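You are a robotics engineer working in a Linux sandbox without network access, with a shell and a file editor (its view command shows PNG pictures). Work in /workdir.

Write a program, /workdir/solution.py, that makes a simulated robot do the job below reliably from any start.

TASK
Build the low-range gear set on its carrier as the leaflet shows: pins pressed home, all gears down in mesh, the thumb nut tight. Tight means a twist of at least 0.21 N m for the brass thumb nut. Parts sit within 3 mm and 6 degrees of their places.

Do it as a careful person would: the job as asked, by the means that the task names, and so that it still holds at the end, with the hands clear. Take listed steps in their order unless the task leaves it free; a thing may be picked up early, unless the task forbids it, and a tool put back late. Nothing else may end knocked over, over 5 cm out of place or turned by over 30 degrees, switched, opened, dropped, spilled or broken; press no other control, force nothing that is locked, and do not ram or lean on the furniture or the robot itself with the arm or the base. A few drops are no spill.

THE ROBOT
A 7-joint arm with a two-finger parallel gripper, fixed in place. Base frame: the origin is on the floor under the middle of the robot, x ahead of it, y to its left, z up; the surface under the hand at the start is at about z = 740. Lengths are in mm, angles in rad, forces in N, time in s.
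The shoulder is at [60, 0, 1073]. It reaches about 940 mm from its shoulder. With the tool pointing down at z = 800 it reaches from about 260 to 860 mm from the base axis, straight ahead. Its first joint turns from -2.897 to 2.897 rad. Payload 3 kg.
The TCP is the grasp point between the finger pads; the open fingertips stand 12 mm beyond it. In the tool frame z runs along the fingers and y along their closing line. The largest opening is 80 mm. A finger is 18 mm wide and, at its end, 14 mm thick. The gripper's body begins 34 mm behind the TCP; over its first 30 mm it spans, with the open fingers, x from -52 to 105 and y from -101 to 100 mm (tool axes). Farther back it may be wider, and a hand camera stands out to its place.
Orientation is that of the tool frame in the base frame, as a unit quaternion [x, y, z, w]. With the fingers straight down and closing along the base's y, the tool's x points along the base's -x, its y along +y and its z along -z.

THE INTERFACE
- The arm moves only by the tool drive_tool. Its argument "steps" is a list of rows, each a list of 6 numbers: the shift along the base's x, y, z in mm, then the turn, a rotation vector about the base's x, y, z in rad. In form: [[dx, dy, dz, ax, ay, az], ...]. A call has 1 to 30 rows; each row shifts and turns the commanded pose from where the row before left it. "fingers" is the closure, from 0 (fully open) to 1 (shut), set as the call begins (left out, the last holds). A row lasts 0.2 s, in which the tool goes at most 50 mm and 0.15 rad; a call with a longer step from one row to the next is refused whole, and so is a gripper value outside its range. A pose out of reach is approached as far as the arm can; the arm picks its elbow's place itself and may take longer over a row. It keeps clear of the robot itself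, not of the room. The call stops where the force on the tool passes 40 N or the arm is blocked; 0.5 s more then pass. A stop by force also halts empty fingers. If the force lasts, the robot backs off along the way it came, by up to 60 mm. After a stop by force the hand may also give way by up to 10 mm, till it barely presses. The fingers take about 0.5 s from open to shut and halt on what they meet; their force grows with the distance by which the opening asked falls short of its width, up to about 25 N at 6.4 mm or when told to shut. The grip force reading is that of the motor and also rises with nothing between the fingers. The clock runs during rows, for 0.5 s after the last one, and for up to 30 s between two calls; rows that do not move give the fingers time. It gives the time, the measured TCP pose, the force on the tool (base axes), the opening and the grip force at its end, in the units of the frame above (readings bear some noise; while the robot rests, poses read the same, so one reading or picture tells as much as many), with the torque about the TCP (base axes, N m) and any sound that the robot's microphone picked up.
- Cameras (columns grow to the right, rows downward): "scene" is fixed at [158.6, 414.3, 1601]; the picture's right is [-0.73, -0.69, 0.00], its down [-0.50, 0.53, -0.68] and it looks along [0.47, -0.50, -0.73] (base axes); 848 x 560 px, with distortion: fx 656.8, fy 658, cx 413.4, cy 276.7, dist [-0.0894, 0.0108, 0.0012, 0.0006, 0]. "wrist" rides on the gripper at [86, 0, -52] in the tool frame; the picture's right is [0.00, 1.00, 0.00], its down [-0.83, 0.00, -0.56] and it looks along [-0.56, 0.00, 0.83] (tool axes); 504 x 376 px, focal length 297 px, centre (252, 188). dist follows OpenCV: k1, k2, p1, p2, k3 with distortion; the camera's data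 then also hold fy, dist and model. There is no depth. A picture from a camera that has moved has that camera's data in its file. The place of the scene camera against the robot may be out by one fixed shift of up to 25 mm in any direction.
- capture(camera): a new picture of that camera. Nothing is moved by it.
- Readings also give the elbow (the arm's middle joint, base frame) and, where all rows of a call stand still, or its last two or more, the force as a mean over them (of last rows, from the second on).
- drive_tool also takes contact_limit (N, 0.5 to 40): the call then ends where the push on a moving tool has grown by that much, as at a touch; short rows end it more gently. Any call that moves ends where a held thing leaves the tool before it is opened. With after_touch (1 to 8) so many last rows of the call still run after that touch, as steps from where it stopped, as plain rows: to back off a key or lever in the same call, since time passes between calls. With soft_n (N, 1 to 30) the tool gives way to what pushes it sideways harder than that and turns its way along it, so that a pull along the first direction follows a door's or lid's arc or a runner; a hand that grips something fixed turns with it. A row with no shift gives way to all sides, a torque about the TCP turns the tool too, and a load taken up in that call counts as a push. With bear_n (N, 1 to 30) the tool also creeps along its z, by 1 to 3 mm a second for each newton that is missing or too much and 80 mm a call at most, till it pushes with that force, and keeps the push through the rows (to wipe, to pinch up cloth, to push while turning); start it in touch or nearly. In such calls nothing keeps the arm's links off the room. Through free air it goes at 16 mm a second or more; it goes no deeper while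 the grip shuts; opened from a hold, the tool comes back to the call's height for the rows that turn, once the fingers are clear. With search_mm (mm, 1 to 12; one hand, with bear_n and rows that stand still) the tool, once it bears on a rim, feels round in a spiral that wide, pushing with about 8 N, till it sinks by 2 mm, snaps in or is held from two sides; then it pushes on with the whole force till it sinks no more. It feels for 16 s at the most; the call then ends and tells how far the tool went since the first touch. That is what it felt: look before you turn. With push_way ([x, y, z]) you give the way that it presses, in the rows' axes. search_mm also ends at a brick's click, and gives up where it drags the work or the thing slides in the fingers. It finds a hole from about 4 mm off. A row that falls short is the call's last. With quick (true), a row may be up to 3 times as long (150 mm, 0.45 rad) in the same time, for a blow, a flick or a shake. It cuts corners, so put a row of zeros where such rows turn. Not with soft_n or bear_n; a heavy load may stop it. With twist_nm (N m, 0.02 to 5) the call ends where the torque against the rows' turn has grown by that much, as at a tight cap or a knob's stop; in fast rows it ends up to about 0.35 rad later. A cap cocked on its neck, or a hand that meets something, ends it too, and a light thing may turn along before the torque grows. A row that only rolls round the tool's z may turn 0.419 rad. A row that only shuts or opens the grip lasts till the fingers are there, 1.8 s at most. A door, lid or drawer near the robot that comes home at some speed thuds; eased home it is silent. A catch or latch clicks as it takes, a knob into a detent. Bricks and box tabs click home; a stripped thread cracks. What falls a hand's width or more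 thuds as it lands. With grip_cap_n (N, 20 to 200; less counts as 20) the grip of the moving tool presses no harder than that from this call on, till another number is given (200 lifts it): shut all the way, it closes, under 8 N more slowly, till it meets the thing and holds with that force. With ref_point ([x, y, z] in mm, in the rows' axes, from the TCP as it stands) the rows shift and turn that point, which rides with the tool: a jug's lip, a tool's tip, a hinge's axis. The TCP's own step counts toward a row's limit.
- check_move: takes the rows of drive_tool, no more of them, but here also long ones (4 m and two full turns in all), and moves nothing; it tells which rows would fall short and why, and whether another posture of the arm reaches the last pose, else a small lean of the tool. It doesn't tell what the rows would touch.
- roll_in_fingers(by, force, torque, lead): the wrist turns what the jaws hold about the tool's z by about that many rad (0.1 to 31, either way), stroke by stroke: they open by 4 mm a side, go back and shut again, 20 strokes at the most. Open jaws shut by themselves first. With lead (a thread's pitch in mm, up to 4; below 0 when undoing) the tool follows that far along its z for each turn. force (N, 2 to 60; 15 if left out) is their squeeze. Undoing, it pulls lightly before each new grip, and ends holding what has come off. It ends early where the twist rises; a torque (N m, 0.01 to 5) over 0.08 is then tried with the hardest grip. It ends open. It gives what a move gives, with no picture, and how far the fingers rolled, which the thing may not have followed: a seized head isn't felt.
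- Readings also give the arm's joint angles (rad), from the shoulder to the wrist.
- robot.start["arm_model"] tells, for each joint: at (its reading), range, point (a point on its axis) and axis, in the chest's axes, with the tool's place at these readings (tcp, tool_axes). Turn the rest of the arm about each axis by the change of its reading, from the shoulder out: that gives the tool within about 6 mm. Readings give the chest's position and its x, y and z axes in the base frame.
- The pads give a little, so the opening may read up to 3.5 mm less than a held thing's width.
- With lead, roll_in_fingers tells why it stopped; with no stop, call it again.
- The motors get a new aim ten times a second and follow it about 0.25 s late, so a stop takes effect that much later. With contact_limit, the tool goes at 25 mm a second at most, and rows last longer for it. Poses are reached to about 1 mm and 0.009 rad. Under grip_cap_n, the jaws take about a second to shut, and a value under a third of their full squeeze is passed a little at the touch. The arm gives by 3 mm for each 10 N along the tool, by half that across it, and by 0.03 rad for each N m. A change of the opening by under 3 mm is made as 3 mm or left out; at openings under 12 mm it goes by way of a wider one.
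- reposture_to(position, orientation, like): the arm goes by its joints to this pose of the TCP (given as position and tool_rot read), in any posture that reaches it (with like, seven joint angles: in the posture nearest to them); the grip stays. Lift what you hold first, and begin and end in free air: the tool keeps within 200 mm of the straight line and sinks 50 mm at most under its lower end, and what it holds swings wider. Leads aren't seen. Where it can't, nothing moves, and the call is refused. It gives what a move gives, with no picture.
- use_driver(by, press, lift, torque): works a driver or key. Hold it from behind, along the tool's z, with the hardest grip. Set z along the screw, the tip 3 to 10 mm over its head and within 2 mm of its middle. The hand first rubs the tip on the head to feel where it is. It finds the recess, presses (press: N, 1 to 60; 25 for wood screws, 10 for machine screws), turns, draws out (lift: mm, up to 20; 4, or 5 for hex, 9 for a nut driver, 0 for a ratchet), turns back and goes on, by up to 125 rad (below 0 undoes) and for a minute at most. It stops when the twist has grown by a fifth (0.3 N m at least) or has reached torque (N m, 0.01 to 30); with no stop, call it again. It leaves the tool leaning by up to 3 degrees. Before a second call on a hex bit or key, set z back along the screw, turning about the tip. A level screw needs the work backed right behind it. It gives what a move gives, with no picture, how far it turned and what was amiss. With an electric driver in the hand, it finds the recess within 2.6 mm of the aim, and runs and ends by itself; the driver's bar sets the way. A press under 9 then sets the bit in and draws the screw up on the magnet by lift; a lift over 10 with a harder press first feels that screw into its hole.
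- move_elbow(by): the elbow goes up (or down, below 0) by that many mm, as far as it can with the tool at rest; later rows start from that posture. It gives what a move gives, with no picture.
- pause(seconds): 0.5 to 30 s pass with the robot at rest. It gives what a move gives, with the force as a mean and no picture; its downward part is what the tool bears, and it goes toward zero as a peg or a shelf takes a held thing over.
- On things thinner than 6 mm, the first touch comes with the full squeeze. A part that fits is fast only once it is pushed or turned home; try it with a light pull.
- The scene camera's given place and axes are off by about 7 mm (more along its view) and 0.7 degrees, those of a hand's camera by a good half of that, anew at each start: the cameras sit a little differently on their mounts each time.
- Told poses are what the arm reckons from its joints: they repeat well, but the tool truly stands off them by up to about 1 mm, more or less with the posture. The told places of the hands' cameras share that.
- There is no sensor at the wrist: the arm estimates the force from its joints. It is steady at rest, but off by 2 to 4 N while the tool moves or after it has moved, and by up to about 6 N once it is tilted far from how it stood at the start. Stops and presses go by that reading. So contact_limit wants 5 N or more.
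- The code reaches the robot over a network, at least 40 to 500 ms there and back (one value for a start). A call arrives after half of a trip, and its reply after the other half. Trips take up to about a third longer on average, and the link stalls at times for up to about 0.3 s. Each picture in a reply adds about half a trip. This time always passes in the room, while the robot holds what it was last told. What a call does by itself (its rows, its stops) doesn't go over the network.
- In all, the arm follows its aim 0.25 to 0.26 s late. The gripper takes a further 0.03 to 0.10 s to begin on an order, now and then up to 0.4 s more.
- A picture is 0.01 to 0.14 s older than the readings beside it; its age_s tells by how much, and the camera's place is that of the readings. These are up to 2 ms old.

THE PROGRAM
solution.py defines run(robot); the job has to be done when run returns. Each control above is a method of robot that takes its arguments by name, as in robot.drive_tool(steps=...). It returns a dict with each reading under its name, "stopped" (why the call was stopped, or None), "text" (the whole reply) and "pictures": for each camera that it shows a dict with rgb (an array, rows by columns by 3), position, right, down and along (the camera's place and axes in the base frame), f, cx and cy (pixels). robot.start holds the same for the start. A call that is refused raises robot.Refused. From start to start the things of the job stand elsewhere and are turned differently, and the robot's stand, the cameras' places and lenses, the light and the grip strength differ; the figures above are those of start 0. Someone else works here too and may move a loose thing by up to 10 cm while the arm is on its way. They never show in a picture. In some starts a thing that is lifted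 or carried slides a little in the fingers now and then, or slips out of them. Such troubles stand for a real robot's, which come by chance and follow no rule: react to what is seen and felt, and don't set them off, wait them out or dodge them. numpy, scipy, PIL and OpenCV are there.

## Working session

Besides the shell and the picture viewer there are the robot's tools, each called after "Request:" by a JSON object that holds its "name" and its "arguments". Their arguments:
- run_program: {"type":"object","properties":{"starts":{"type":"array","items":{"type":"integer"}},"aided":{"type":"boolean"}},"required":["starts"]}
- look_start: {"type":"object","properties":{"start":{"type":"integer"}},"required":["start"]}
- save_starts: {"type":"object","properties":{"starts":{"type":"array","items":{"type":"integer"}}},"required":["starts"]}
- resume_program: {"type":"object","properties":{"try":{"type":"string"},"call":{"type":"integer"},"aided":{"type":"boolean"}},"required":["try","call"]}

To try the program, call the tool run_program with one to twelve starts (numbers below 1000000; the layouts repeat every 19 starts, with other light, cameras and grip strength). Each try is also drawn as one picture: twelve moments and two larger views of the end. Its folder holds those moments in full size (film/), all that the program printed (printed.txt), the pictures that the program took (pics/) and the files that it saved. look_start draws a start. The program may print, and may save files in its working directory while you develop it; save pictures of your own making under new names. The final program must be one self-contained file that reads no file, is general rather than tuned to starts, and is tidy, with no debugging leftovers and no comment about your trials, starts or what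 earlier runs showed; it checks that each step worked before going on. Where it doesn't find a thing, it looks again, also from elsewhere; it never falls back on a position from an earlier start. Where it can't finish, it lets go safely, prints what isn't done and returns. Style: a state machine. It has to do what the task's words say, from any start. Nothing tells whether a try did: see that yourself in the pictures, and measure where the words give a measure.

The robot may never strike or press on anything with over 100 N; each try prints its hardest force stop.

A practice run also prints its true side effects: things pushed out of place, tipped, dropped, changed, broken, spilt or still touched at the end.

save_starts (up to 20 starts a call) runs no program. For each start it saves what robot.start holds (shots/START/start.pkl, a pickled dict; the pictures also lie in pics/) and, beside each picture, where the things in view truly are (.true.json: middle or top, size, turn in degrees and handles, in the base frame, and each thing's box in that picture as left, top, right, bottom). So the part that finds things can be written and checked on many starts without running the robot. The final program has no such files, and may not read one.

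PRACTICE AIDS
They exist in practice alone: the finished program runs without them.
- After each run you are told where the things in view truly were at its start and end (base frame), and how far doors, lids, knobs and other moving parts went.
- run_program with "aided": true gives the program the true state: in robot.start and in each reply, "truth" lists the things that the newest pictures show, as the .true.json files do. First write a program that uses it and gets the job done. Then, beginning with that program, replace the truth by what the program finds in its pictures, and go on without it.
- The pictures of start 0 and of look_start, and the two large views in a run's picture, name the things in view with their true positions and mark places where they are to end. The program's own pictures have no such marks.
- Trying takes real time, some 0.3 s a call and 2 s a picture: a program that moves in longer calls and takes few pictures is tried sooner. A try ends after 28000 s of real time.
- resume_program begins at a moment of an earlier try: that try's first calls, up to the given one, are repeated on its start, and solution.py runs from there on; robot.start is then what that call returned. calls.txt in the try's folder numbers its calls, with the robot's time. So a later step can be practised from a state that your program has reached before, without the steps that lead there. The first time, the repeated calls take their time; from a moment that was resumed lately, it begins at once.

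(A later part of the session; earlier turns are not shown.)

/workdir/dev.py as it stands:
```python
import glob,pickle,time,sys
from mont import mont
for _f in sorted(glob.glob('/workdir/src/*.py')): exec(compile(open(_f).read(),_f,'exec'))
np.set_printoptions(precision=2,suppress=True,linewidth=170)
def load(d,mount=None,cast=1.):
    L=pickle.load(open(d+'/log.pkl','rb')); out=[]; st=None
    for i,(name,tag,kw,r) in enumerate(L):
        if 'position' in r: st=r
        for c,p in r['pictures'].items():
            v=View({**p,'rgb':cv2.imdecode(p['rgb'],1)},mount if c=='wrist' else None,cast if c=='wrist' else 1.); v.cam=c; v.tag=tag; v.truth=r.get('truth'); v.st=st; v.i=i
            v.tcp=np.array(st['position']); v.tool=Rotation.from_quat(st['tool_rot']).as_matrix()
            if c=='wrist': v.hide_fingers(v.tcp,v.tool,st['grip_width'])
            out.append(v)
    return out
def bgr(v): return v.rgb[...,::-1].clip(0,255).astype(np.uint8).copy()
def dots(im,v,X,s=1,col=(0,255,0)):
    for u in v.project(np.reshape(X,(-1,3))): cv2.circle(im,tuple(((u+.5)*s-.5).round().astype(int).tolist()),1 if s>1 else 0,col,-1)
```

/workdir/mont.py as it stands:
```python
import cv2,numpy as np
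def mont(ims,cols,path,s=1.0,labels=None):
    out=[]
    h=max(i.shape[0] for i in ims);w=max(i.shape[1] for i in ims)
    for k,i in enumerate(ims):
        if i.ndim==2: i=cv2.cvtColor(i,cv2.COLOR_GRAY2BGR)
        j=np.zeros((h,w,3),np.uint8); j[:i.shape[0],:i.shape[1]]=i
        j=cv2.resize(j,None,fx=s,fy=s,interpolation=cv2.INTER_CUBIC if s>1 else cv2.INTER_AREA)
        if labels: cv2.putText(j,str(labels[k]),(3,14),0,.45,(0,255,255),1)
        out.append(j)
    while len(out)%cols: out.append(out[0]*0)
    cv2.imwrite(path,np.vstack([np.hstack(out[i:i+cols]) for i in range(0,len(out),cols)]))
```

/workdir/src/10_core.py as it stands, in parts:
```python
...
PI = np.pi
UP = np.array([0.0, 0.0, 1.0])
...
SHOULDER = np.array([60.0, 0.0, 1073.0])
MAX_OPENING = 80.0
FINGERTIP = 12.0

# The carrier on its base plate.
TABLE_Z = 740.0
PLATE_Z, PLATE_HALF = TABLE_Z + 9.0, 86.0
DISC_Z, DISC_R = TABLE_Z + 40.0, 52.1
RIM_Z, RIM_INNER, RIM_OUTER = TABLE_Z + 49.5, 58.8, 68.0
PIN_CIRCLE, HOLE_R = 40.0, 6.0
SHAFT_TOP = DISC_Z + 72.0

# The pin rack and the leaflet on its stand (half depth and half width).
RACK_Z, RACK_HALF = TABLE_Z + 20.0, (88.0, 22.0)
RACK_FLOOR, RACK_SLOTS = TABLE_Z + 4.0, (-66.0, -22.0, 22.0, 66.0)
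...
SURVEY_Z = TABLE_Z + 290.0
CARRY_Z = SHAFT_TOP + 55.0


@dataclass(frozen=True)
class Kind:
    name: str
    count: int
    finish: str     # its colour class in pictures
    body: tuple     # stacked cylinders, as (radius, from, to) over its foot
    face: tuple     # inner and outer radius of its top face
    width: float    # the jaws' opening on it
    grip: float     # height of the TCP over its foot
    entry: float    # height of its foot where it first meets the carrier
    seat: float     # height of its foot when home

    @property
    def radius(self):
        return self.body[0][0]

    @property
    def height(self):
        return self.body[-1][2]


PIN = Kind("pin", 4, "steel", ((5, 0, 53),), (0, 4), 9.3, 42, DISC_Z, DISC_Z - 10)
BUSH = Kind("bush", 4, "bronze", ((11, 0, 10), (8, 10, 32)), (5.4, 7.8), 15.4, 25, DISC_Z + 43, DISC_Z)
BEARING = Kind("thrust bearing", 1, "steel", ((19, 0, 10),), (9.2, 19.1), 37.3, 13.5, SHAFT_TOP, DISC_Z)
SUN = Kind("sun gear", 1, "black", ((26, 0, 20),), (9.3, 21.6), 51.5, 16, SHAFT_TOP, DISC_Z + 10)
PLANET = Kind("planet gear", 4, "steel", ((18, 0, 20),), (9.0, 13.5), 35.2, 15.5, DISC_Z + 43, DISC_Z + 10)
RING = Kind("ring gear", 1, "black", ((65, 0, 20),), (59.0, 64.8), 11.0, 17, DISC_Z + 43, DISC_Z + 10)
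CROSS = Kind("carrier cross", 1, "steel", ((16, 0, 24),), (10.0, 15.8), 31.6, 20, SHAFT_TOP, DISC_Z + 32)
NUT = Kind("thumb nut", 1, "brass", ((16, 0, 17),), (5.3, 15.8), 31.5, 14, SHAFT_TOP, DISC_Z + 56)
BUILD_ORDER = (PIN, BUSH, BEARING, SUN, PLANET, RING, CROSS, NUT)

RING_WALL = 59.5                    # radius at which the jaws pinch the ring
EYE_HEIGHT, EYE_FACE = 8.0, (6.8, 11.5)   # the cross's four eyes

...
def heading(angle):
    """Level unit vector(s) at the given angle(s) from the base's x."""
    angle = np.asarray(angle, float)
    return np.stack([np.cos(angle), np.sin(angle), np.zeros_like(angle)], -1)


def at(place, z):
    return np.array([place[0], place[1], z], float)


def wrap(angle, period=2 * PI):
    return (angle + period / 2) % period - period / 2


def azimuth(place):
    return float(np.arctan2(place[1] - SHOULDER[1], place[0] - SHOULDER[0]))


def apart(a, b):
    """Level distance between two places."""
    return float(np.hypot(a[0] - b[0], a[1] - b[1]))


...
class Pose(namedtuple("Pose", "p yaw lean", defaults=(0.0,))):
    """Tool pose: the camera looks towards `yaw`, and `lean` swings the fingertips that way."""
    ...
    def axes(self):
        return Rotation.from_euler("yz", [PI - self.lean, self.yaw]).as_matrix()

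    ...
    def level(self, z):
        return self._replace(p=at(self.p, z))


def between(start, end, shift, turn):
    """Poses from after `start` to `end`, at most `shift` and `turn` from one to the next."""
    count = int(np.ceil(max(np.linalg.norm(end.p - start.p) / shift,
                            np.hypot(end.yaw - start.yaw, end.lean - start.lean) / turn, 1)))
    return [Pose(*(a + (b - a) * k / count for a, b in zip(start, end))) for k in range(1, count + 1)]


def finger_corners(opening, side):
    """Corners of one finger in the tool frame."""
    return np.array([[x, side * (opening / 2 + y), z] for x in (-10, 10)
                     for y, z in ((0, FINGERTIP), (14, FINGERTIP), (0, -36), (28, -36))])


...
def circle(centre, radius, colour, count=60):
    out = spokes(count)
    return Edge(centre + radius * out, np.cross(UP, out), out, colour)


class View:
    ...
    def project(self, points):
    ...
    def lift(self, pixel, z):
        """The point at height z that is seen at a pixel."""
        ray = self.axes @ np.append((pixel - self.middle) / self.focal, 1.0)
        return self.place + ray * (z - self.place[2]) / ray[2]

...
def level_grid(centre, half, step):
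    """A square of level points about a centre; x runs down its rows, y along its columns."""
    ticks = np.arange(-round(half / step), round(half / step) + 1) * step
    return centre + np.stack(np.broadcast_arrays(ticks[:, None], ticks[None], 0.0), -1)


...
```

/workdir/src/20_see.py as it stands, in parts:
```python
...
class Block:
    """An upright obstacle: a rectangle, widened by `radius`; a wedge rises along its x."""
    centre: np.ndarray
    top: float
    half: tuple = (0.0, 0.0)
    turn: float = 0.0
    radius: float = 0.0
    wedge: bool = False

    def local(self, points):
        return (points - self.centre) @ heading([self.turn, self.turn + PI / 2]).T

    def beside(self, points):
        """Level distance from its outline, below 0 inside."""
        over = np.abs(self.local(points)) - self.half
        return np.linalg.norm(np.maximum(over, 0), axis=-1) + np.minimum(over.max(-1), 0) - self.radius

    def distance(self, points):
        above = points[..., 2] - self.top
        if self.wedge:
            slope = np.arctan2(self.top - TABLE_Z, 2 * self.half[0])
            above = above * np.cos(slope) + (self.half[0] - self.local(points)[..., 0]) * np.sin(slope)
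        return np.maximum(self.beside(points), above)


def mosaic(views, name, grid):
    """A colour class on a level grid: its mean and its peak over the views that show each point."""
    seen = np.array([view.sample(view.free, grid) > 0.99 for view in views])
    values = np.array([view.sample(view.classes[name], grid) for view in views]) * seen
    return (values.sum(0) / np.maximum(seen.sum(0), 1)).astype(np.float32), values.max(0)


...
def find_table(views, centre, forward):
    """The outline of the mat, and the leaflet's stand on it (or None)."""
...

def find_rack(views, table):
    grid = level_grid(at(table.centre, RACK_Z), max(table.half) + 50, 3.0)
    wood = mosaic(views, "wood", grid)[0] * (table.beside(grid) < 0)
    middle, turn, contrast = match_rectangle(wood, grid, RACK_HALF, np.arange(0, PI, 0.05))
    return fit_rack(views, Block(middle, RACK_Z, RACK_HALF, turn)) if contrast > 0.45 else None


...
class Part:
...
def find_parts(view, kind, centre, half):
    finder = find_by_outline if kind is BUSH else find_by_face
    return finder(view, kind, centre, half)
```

View /workdir/v/a.png

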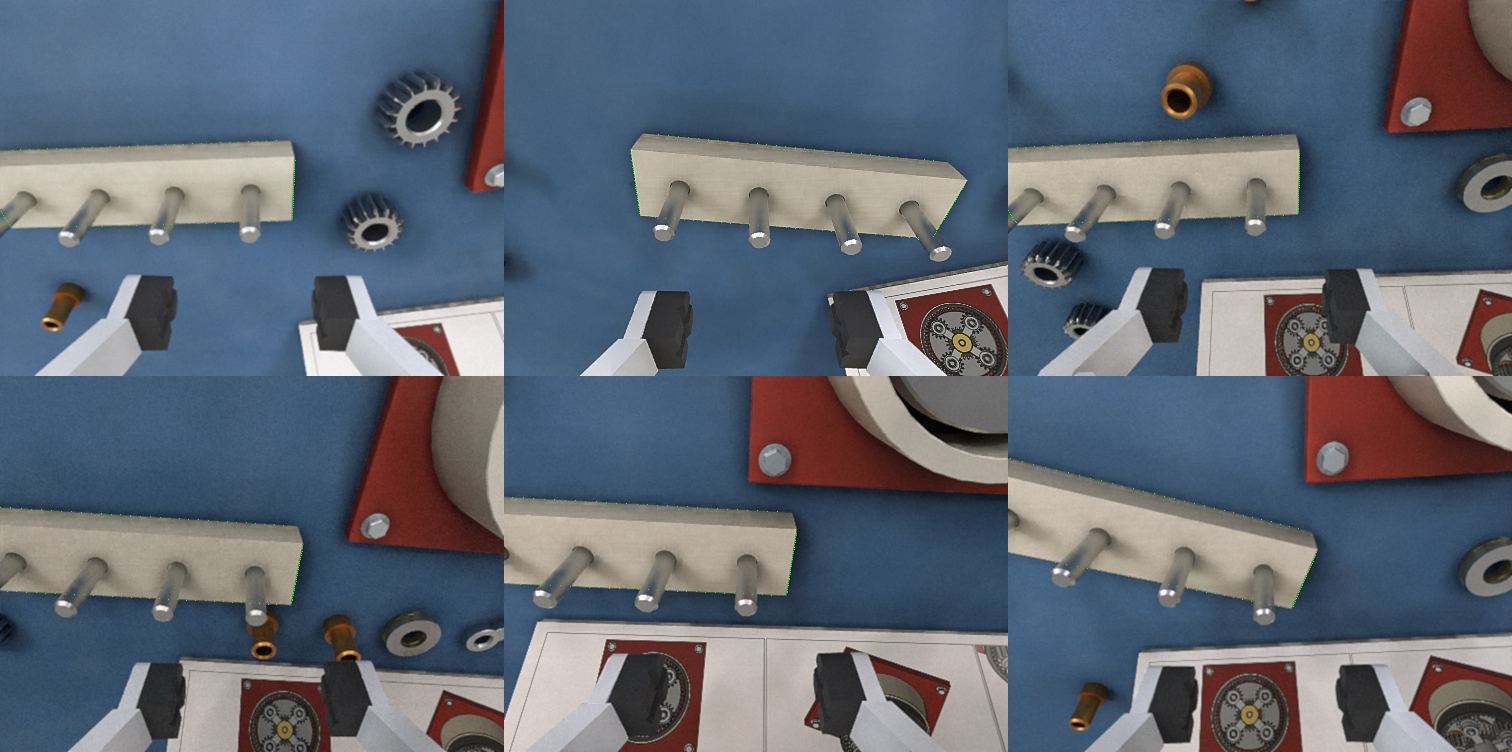

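```bash
cd /workdir && python3 - <<'EOF'
p='/workdir/src/10_core.py'; s=open(p).read()
s=s.replace("(88.0, 22.0)","(90.0, 22.0)")
a=s.index('@dataclass(frozen=True)\nclass Kind'); b=s.index('RING_WALL =')
s=s[:a]+'''@dataclass(frozen=True)
class Kind:
    name: str
    count: int
    finish: str     # its colour class in pictures
    likeness: float  # the least score at which a picture is taken to show it
    body: tuple     # stacked cylinders, as (radius, from, to) over its foot
    face: tuple     # inner and outer radius of its top face
    width: float    # the jaws' opening on it
    grip: float     # height of the TCP over its foot
    entry: float    # height of its foot where it first meets the carrier
    seat: float     # height of its foot when home

    @property
    def radius(self):
        return self.body[0][0]

    @property
    def height(self):
        return self.body[-1][2]


PIN = Kind("pin", 4, "steel", 0.45, ((5, 0, 53),), (0, 4), 9.3, 42, DISC_Z, DISC_Z - 10)
BUSH = Kind("bush", 4, "bronze", 0.55, ((11, 0, 10), (8, 10, 32)), (5.4, 7.8), 15.4, 26, PIN_TOP, DISC_Z)
BEARING = Kind("thrust bearing", 1, "steel", 0.78, ((19, 0, 10),), (9.2, 19.1), 37.3, 13.5, SHAFT_TOP, DISC_Z)
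SUN = Kind("sun gear", 1, "black", 0.55, ((26, 0, 20),), (9.3, 21.6), 51.5, 18, SHAFT_TOP, DISC_Z + 10)
PLANET = Kind("planet gear", 4, "steel", 0.63, ((18, 0, 20),), (9.0, 13.5), 35.2, 17, PIN_TOP, DISC_Z + 10)
RING = Kind("ring gear", 1, "black", 0.6, ((65, 0, 20),), (59.0, 64.8), 11.0, 16, PIN_TOP, DISC_Z + 10)
CROSS = Kind("carrier cross", 1, "steel", 0.4, ((16, 0, 24),), (10.0, 15.8), 31.6, 20, SHAFT_TOP, DISC_Z + 32)
NUT = Kind("thumb nut", 1, "brass", 0.5, ((16, 0, 17),), (5.3, 15.8), 31.5, 14, SHAFT_TOP, DISC_Z + 56)
BUILD_ORDER = (PIN, BUSH, BEARING, SUN, PLANET, RING, CROSS, NUT)

'''+s[b:]
s=s.replace("SHAFT_TOP = DISC_Z + 72.0","PIN_TOP, SHAFT_TOP = DISC_Z + 43.0, DISC_Z + 72.0")
s=s.replace("CARRY_Z = SHAFT_TOP + 55.0","CARRY_Z = SHAFT_TOP + 65.0")
s=s.replace("FINGERTIP = 12.0\n","FINGERTIP, PALM = 12.0, 34.0        # beyond and behind the TCP\nYAW_RANGE = (-1.8, 3.4)             # of the tool, from the direction in which the arm points\nEASY_STRETCH, FULL_STRETCH = 700.0, 718.0   # from the shoulder to the wrist\n")
open(p,'w').write(s)
p='/workdir/src/20_see.py'; s=open(p).read()
s=s.replace('''def find_rack(views, table):
    grid = level_grid(at(table.centre, RACK_Z), max(table.half) + 50, 3.0)
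    wood = mosaic(views, "wood", grid)[0] * (table.beside(grid) < 0)
''','''def find_rack(views, table, is_open):
    grid = level_grid(at(table.centre, RACK_Z), max(table.half) + 50, 3.0)
    wood = np.where(is_open(grid), mosaic(views, "wood", grid)[0], 0.3).astype(np.float32)
''')
open(p,'w').write(s)
EOF
cat > src/25_bench.py <<'EOF'


# ---------------------------------------------------------------- planning

def box_points(low, high, step=12.0):
    """Points on the faces of a box."""
    ticks = [np.linspace(a, b, int((b - a) / step) + 2) for a, b in zip(low, high)]
    points = np.stack(np.meshgrid(*ticks), -1).reshape(-1, 3)
    return points[((points == low) | (points == high)).any(1)]


# The palm, the gripper's body, its plug, the camera and the wrist, in the tool frame.
HAND = np.vstack([box_points((-18, -103, -50), (18, 103, -PALM)),
                  box_points((-33, -103, -100), (33, 103, -52), 18),
                  box_points((-53, -15, -100), (-28, 15, -44)),
                  box_points((33, -28, -90), (108, 28, -42)),
                  box_points((-55, -55, -260), (55, 55, -110), 35)])


def finger_points(opening):
    edges = [np.linspace(corners[k], corners[k + 2], 9) for side in (-1, 1)
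             for corners in [finger_corners(opening, side)] for k in (0, 1, 4, 5)]
    return np.vstack(edges + [edge * [0, 1, 1] for edge in edges])


def stretch(pose):
    """Distance from the shoulder to the wrist with the tool at a pose."""
    z = pose.axes[:, 2]
    span = pose.p - 207.0 * z - SHOULDER
    return float(np.hypot(span @ z, np.linalg.norm(np.cross(span, z)) - 88.0))


def yaws_at(place, yaw, period):
    """The yaws that equal a given one up to a period and that the wrist can take at a place."""
    low, high = azimuth(place) + np.array(YAW_RANGE)
    return np.arange(low + (yaw - low) % period, high, period)


Grasp = namedtuple("Grasp", "pose opening room")


class Bench:
    """What stands where on the table, and where the hand has room."""

    def __init__(self, centre, turn):
        self.centre, self.turn = centre, turn
        self.plate = Block(centre, PLATE_Z + 8, (PLATE_HALF, PLATE_HALF), turn)
        self.table = self.leaflet = self.rack = None
        self.slots = list(RACK_SLOTS)   # those that still hold a pin
        self.parts = []

    def is_open(self, points):
        """Whether places are on the table and off the base plate and the leaflet's stand."""
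        blocks = [block for block in (self.plate, self.leaflet) if block]
        return np.all([self.table.beside(points) < 0] + [block.beside(points) > 0 for block in blocks], 0)

    def shows(self, view, point):
        ray = np.linspace(point, view.place, 40)
        hidden = self.leaflet is not None and self.leaflet.distance(ray).min() < 0
        return self.is_open(point) and np.linalg.norm(point - view.place) < 560 and not hidden

    def racked_pin(self, slot):
        return Part(PIN, at(self.rack.centre + slot * heading(self.rack.turn), RACK_FLOOR), slot=slot)

    def update(self, views, kinds):
        """Finds the furniture and the loose parts of the given kinds anew."""
        if self.table is None:
            towards = azimuth(self.centre)
            self.table, self.leaflet = find_table(views, self.centre, towards + wrap(self.turn - towards, PI / 2))
        rack = find_rack(views, self.table, self.is_open)
        if rack and self.rack:
            rack.turn = self.rack.turn + wrap(rack.turn - self.rack.turn, PI)
        self.rack = rack or self.rack
        self.parts = [self.racked_pin(slot) for slot in self.slots] if self.rack else []
        found = [(part, view) for kind in kinds if kind is not PIN for view in views
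                 for part in find_parts(view, kind, view.lift(view.middle, TABLE_Z), 330)
                 if part.score > kind.likeness and self.shows(view, part.foot)]
        found.sort(key=lambda f: (f[0].kind is not CROSS, apart(f[0].foot, f[1].place) / 1500 - f[0].score))
        for part, _ in found:
            if all(apart(part.foot, other.foot) > 16 for other in self.parts):
                self.parts.append(part)

    def obstacles(self, but=None):
        wall = self.table.centre + (self.table.half[0] + 100) * heading(self.table.turn)
        blocks = [self.plate, self.leaflet, self.rack, Block(wall, np.inf, (100, 2000), self.table.turn),
                  Block(self.centre, PIN_TOP, radius=RIM_OUTER), Block(self.centre, SHAFT_TOP, radius=16)]
        return [block for block in blocks if block] + [b for p in self.parts if p is not but for b in p.blocks()]

    def room(self, pose, opening, obstacles):
        """The least gap between the hand and the obstacles; the body's gap counts half."""
        body, fingers = (pose.p + points @ pose.axes.T for points in (HAND, finger_points(opening)))
        near = [block for block in obstacles if block.beside(pose.p) < 260]
        return min([(body[:, 2].min() - TABLE_Z) / 2] + [block.distance(body).min() / 2 for block in near]
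                   + [block.distance(fingers).min() for block in near])

    def plan_grasp(self, part):
        """The grasp with the most room; it leans only where an upright hand is cramped or can't reach."""
        obstacles, towards = self.obstacles(but=part), azimuth(part.foot)
        best, best_worth = None, -np.inf
        for lean in (0.0, -0.25, 0.25, -0.45, 0.45, -0.65):
            if best_worth > 6:
                break
            for yaw in yaws_at(part.foot, *part.grip_yaws()):
                pose = part.grip_pose(yaw, lean)
                if stretch(pose) > FULL_STRETCH:
                    continue
                for play in (18.0, 9.0):
                    room = self.room(pose, part.kind.width + play, obstacles)
                    worth = (min(room, 10) + 3 * min(room - 3, 0) + 0.1 * play - 0.5 * abs(yaw - towards)
                             - (4 + 2 * abs(lean) if lean else 0) - max(stretch(pose) - EASY_STRETCH, 0) / 2)
                    if worth > best_worth:
                        best, best_worth = Grasp(pose, part.kind.width + play, room), worth
        return best

    def plan_parking(self, part, grasp):
        """The grasp's pose at the nearest roomy spot that an upright hand reaches, and that spot."""
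        obstacles, towards = self.obstacles(but=part), azimuth(part.foot)
        options = []
        for swing in np.arange(-0.9, 0.91, 0.06):
            for distance in range(380, 720, 30):
                spot = at(SHOULDER + distance * heading(towards + swing), TABLE_Z)
                gaps = [block.beside(spot) - (60 if block.top > RIM_Z else 0) for block in obstacles]
                gap = min(gaps + [-self.table.beside(spot) - 60]) - max(block.radius for block in part.blocks())
                options.append((min(gap, 55) - 0.03 * apart(spot, part.foot), swing, spot))
        for _, swing, spot in sorted(options, key=lambda option: -option[0]):
            offset = Rotation.from_euler("z", swing).apply(grasp.pose.p - part.foot)
            pose = Pose(spot + offset, grasp.pose.yaw + swing, grasp.pose.lean)
            if self.room(pose, grasp.opening, obstacles) >= min(grasp.room, 8) - 0.1:
                return pose, spot
        return None

    def route(self, start, goal, opening):
        """Poses from start to goal: up, across at the lowest height that clears everything, and down."""
        obstacles = self.obstacles()
        for z in np.linspace(CARRY_Z, SURVEY_Z, 4):
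            corners = [start.level(max(z, start.p[2])), goal.level(max(z, goal.p[2]))]
            if all(self.room(pose, opening, obstacles) > 12 for pose in between(*corners, 30, 0.25)):
                break
        return corners + [goal]
EOF
python3 - <<'EOF'
p='/workdir/src/20_see.py'; s=open(p).read()
s=s.replace('''    turn: float = 0.0
    score: float = 1.0
''','''    turn: float = 0.0
    score: float = 1.0
    slot: float = None  # a pin's place along the rack

    def blocks(self):
        blocks = [Block(self.foot, self.foot[2] + top, radius=radius) for radius, _, top in self.kind.body]
        if self.kind is CROSS:
            blocks.append(Block(self.foot, self.foot[2] + EYE_HEIGHT, radius=PIN_CIRCLE + EYE_FACE[1]))
        return blocks

    def grip_yaws(self):
        """A yaw at which the jaws can take it, and the step to the next."""
        return (self.turn, PI / 2) if self.kind is CROSS else (0.0, PI / 16)

    def grip_pose(self, yaw, lean):
        aside = RING_WALL * heading(yaw + PI / 2) if self.kind is RING else 0
        tips = FINGERTIP * np.cos(lean) + 10 * abs(np.sin(lean))
        return Pose(self.foot + aside + max(self.kind.grip, tips + 1.5) * UP, yaw, lean)
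''')
open(p,'w').write(s)
EOF
cat > t7.py <<'EOF'
from dev import *
cal=pickle.load(open('cal.pkl','rb'))
for d,(c,turn,m,pt,wb) in cal.items():
    V=load(d,m,wb); T=V[0].truth; vs=[v for v in V if v.tag in('survey',)]
    B=Bench(c,turn); t=time.time(); B.update(vs,BUILD_ORDER)
    print(d[5:],round(wrap(pt-turn,PI/2),2),[sum(p.kind is k for p in B.parts) for k in BUILD_ORDER],round(max(min(apart(p.foot,t['centre']) for p in B.parts) for t in T),1),round(time.time()-t,1)); t=time.time()
    for p in B.parts:
        g=B.plan_grasp(p)
        if g is None or g.room<8 or g.pose.lean:
            print('   ',p.kind.name,round(apart(p.foot,SHOULDER)),g and np.array([g.pose.yaw-azimuth(p.foot),g.pose.lean,g.opening-p.kind.width,g.room,stretch(g.pose)]),end=' ')
            if g and g.pose.lean: print(round(apart(B.plan_parking(p,g)[1],p.foot)),end=' ')
            print(B.route(Pose(at(c,900),azimuth(c)),g.pose,50)[0].p[2])
    print(round(time.time()-t,1))
EOF
python3 t7.py
```

```text
007_start1 0.0 [4, 4, 1, 1, 4, 1, 1, 1] 3.5 3.6
    carrier cross 812 [  2.49  -0.25  18.    19.24 697.94] 137 917.0
    planet gear 643 [  1.27   0.25  18.     6.81 554.68] 233 917.0
    sun gear 799 [  2.06  -0.25  18.    10.13 699.8 ] 294 917.0
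    bush 814 [  2.58  -0.25  18.    17.76 696.28] 210 917.0
2.7
007_start10 0.02 [4, 4, 1, 1, 4, 1, 1, 1] 4.0 3.6
    carrier cross 873 None Traceback (most recent call last):
  File "/workdir/t7.py", line 12, in <module>
    print(B.route(Pose(at(c,900),azimuth(c)),g.pose,50)[0].p[2])
                                             ^^^^^^
AttributeError: 'NoneType' object has no attribute 'pose'
```

```bash
cd /workdir && python3 - <<'EOF'
p='/workdir/src/20_see.py'; s=open(p).read()
a=s.index('    def grip_yaws'); b=s.index('    def grip_pose')
s=s[:a]+s[b:]
s=s.replace("tips = FINGERTIP * np.cos(lean) + 10 * abs(np.sin(lean))","tips = FINGERTIP * np.cos(lean) + 10 * abs(np.sin(lean)) + (EYE_HEIGHT if self.kind is CROSS else 0)")
open(p,'w').write(s)
p='/workdir/src/25_bench.py'; s=open(p).read()
s=s.replace("yaws_at(part.foot, *part.grip_yaws())","yaws_at(part.foot, towards, PI / 16)").replace("min(gap, 55)","min(gap, 45)")
open(p,'w').write(s)
p='/workdir/src/10_core.py'; s=open(p).read()
s=s.replace("31.6, 20,","31.6, 22,")
open(p,'w').write(s)
EOF
python3 t7.py
```

```text
007_start1 0.0 [4, 4, 1, 1, 4, 1, 1, 1] 3.5 3.7
    carrier cross 812 [  2.55  -0.25  18.    21.05 695.59] 137 917.0
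    planet gear 643 [  1.18   0.25  18.     5.41 550.7 ] 203 917.0
    sun gear 799 [  2.16  -0.25  18.    12.67 696.06] 280 917.0
    bush 814 [  2.55  -0.25  18.    17.76 696.88] 210 917.0
2.7
007_start10 0.02 [4, 4, 1, 1, 4, 1, 1, 1] 4.0 3.4
    carrier cross 873 [  3.14  -0.65  18.    12.75 705.6 ] 188 917.0
    thrust bearing 646 [ -1.37   0.    18.     7.81 568.86] 917.0
    planet gear 760 [  2.36   0.    18.     7.01 681.25] 917.0
    planet gear 770 [  0.79   0.    18.     4.2  690.94] 917.0
    planet gear 832 [  2.55  -0.45  18.    10.87 694.81] 185 917.0
2.2
007_start12 -0.0 [4, 4, 1, 1, 4, 1, 1, 1] 2.3 3.3
    thrust bearing 697 [  0.2    0.    18.     5.8  619.66] 917.0
    bush 611 [ -0.     0.    18.     6.5  532.19] 917.0
    sun gear 723 [ -0.59   0.    18.     3.72 644.08] 917.0
    planet gear 831 [  3.34  -0.45  18.     2.69 683.66] 220 917.0
2.7
007_start13 0.01 [4, 4, 1, 1, 4, 1, 1, 1] 3.1 3.3
    carrier cross 805 [  2.75  -0.25  18.     6.91 684.31] 416 917.0
    thrust bearing 802 [  2.36  -0.45  18.     4.39 674.12] 356 917.0
    bush 791 [  0.2    0.25  18.     4.5  668.18] 287 917.0
    planet gear 803 [  2.16  -0.25  18.    11.04 700.21] 165 917.0
    bush 780 [  0.     0.    18.     5.5  699.11] 917.0
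    thumb nut 803 [  2.36  -0.25  18.    12.05 693.8 ] 201 917.0
3.2
007_start16 0.0 [4, 4, 1, 1, 4, 1, 1, 1] 2.3 3.3
    sun gear 829 [  3.34  -0.45  18.    10.27 681.34] 119 917.0
    thumb nut 794 [  0.39   0.25  18.     9.79 674.78] 289 917.0
2.0
007_start18 0.01 [4, 4, 1, 1, 4, 1, 1, 1] 5.0 3.2
    thrust bearing 656 [  0.    -0.45  18.     6.89 673.12] 311 917.0
    bush 794 [  1.18   0.45  18.     8.42 688.66] 261 917.0
2.6
007_start3 -0.0 [4, 4, 1, 1, 4, 1, 1, 1] 2.4 3.4
    planet gear 722 [  0.59   0.    18.     4.28 643.51] 917.0
    thrust bearing 879 [  2.95  -0.65  18.   -13.52 715.01] 194 917.0
2.4
007_start5 0.01 [4, 4, 1, 1, 4, 1, 1, 1] 2.7 3.4
    sun gear 764 [  2.95  -0.25  18.     5.46 643.35] 185 917.0
    bush 518 [ -0.2    0.45  18.     8.42 383.8 ] 76 917.0
    planet gear 823 [ -0.2    0.25  18.     9.46 700.47] 122 917.0
    thumb nut 818 [  0.     0.25  18.    13.92 695.12] 213 917.0
    planet gear 861 [  3.34  -0.65   9.    -1.46 697.84] 308 917.0
    planet gear 864 [  3.14  -0.65  18.     3.82 698.83] 230 917.0
3.2
007_start7 0.0 [4, 4, 1, 1, 4, 1, 1, 1] 2.9 3.2
    sun gear 676 [  2.95   0.    18.     2.98 597.35] 917.0
    planet gear 799 [  3.34  -0.25  18.     7.86 677.15] 252 917.0
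    planet gear 850 [  3.14  -0.45  18.     9.89 701.38] 353 917.0
2.6
007_start9 -0.0 [4, 4, 1, 1, 4, 1, 1, 1] 5.3 3.2
    bush 628 [  3.34   0.    18.     6.94 549.23] 917.0
    planet gear 664 [ -0.59   0.    18.     7.69 586.26] 917.0
    bush 675 [  0.     0.    18.     5.5  595.04] 917.0
1.9
```

```bash
cd /workdir && cat >> dev.py <<'EOF'
def drawmap(B,g=None,c=None,half=300,s=.8):
    c=B.centre if c is None else c; grid=level_grid(at(c,740),half,1/s); im=np.full(grid.shape,255,np.uint8)
    for b in B.obstacles(): im[b.beside(grid)<0]=(200,200,200) if b.wedge else (0,0,0) if b.top>2000 else (255-int(2*(b.top-740)),120,60)
    if g:
        for P,col in((HAND[HAND[:,2]>-60],(0,0,255)),(finger_points(g.opening),(0,160,0))):
            for q in g.pose.p+P@g.pose.axes.T: cv2.circle(im,tuple(((q-grid[0,0])[1::-1]*s).astype(int).tolist()),0,col,-1)
    return im[::-1,::-1].copy()
EOF
cat > t7.py <<'EOF'
from dev import *
cal=pickle.load(open('cal.pkl','rb'));ims=[];lab=[]
for d,(c,turn,m,pt,wb) in cal.items():
    V=load(d,m,wb); T=V[0].truth; vs=[v for v in V if v.tag in('survey',)]
    B=Bench(c,turn); t=time.time(); B.update(vs,BUILD_ORDER)
    for k in BUILD_ORDER:
      for i in range(k.count):
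        g,p=max([(B.plan_grasp(p),p) for p in B.parts if p.kind is k],key=lambda x:x[0].room-10*abs(x[0].pose.lean))
        if g.room<6 or (g.pose.lean and apart(p.foot,SHOULDER)<780):
            print(d[5:],p.kind.name,round(apart(p.foot,SHOULDER)),g and np.array([g.pose.yaw-azimuth(p.foot),g.pose.lean,g.opening-p.kind.width,g.room,stretch(g.pose)]))
            ims.append(drawmap(B,g,p.foot,220)); lab.append(d[9:]+k.name)
        B.parts.remove(p)
mont(ims,4,'v/a.png',1,lab)
EOF
python3 t7.py
```

```text
007_start1 planet gear 643 [  1.18   0.25  18.     5.41 550.7 ]
007_start10 planet gear 770 [  0.79   0.    18.     4.2  690.94]
007_start12 sun gear 723 [ -0.59   0.    18.     3.72 644.08]
007_start12 planet gear 831 [  0.59   0.45  18.     3.92 693.33]
007_start13 thrust bearing 802 [  2.36  -0.45  18.     4.39 674.12]
007_start18 thrust bearing 656 [  0.    -0.45  18.     6.89 673.12]
007_start3 thrust bearing 879 [  2.95  -0.65  18.   -13.52 715.01]
007_start3 planet gear 722 [  0.59   0.    18.     4.28 643.51]
007_start5 bush 518 [ -0.2    0.45  18.     8.42 383.8 ]
007_start5 sun gear 764 [  2.95  -0.25  18.     5.46 643.35]
007_start5 planet gear 861 [  3.34  -0.65   9.    -1.46 697.84]
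007_start7 sun gear 676 [  2.95   0.    18.     2.98 597.35]
```

View /workdir/v/a.png

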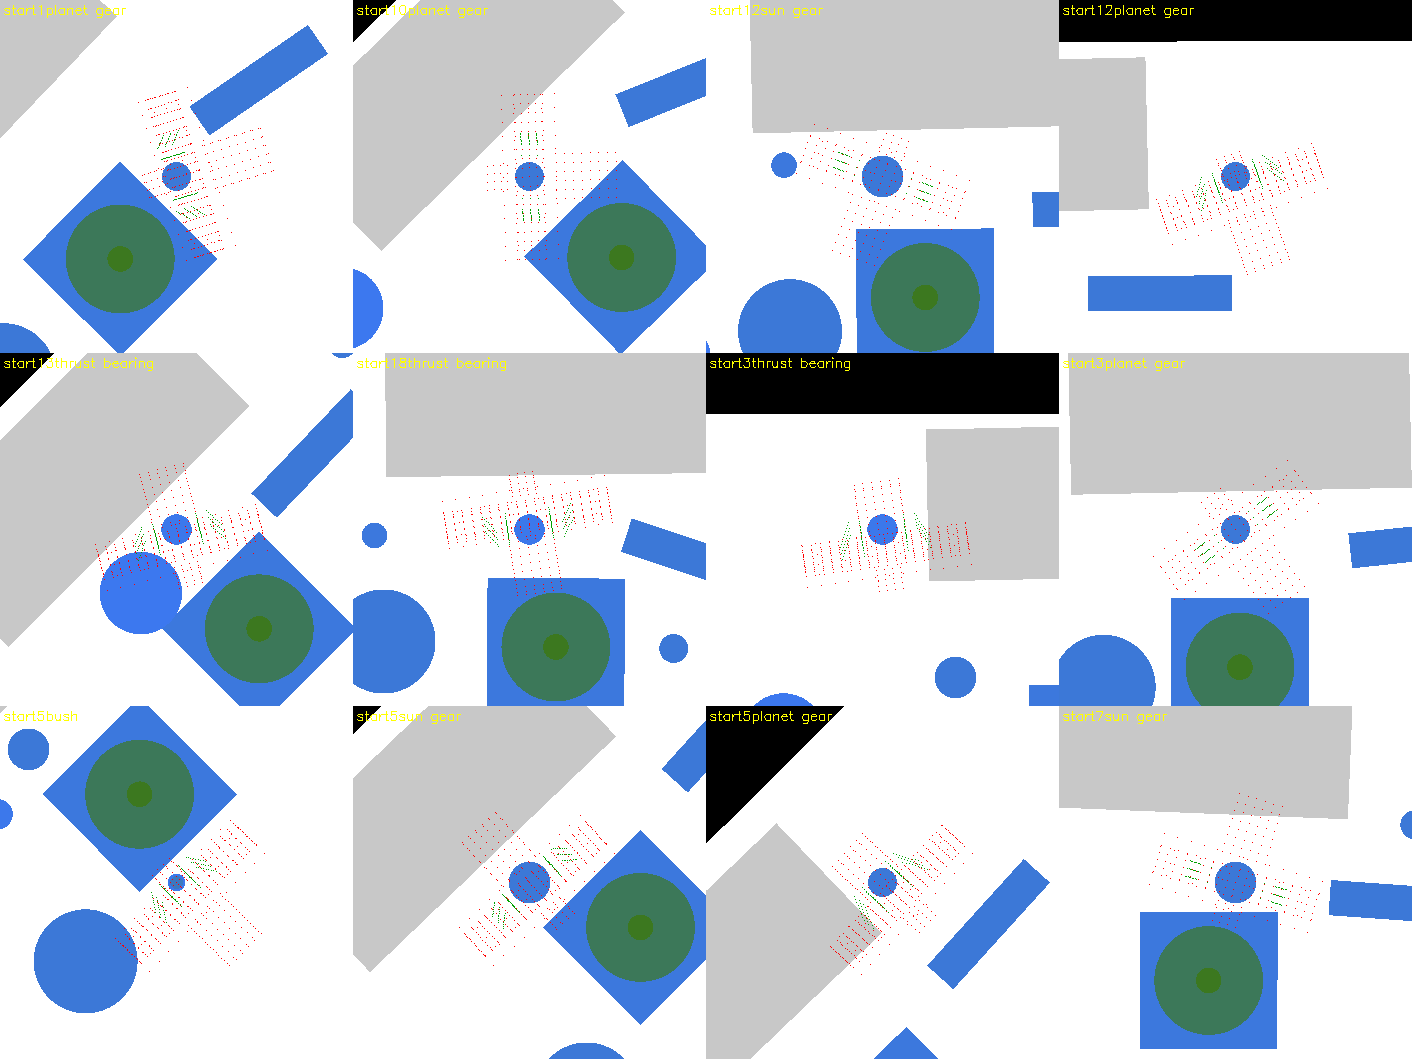

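```bash
cd /workdir && cat > t8.py <<'EOF'
from dev import *
cal=pickle.load(open('cal.pkl','rb'));ims=[];lab=[]
for d,k in (('runs/007_start3',BEARING),('runs/007_start5',PLANET)):
    c,turn,m,pt,wb=cal[d]
    V=load(d,m,wb); T=V[0].truth; vs=[v for v in V if v.tag in('survey',)]
    B=Bench(c,turn); B.update(vs,BUILD_ORDER); leaf=B.leaflet
    p=min([p for p in B.parts if p.kind is k],key=lambda p:leaf.beside(p.foot)); print(leaf,leaf.local(p.foot),[t for v in V for t in v.truth if t['name']=='leaflet'][:1])
    for v in [V[0]]+sorted(vs[3:],key=lambda v:apart(v.place,p.foot))[:1]:
        s=3; im=cv2.resize(bgr(v),None,fx=s,fy=s,interpolation=cv2.INTER_CUBIC); a,b=heading([leaf.turn,leaf.turn+PI/2]); q=np.linspace(0,1,60)[:,None]
        if v.cam=='wrist':
            for sg in (-1,1): dots(im,v,at(leaf.centre,740)+sg*213*b+(q*190-95)*a+q*268*UP,s)
            dots(im,v,at(leaf.centre,740)+(2*q-1)*213*b-95*a,s)
        u=v.project(p.foot)*s; ims.append(cv2.getRectSubPix(im,(700,500),(float(u[0]),float(u[1]))))
mont(ims,2,'v/a.png')
EOF
python3 t8.py
```

```text
Block(centre=array([924.6 ,  21.15, 740.  ]), top=1008.0, half=(95.0, 213.0), turn=np.float64(0.020864387786742586), radius=0.0, wedge=True) [-28.85 269.74] []
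Block(centre=array([612.6, 730.1, 740. ]), top=1008.0, half=(95.0, 213.0), turn=np.float64(0.7638674347122651), radius=0.0, wedge=True) [ -49.99 -257.61] []
```

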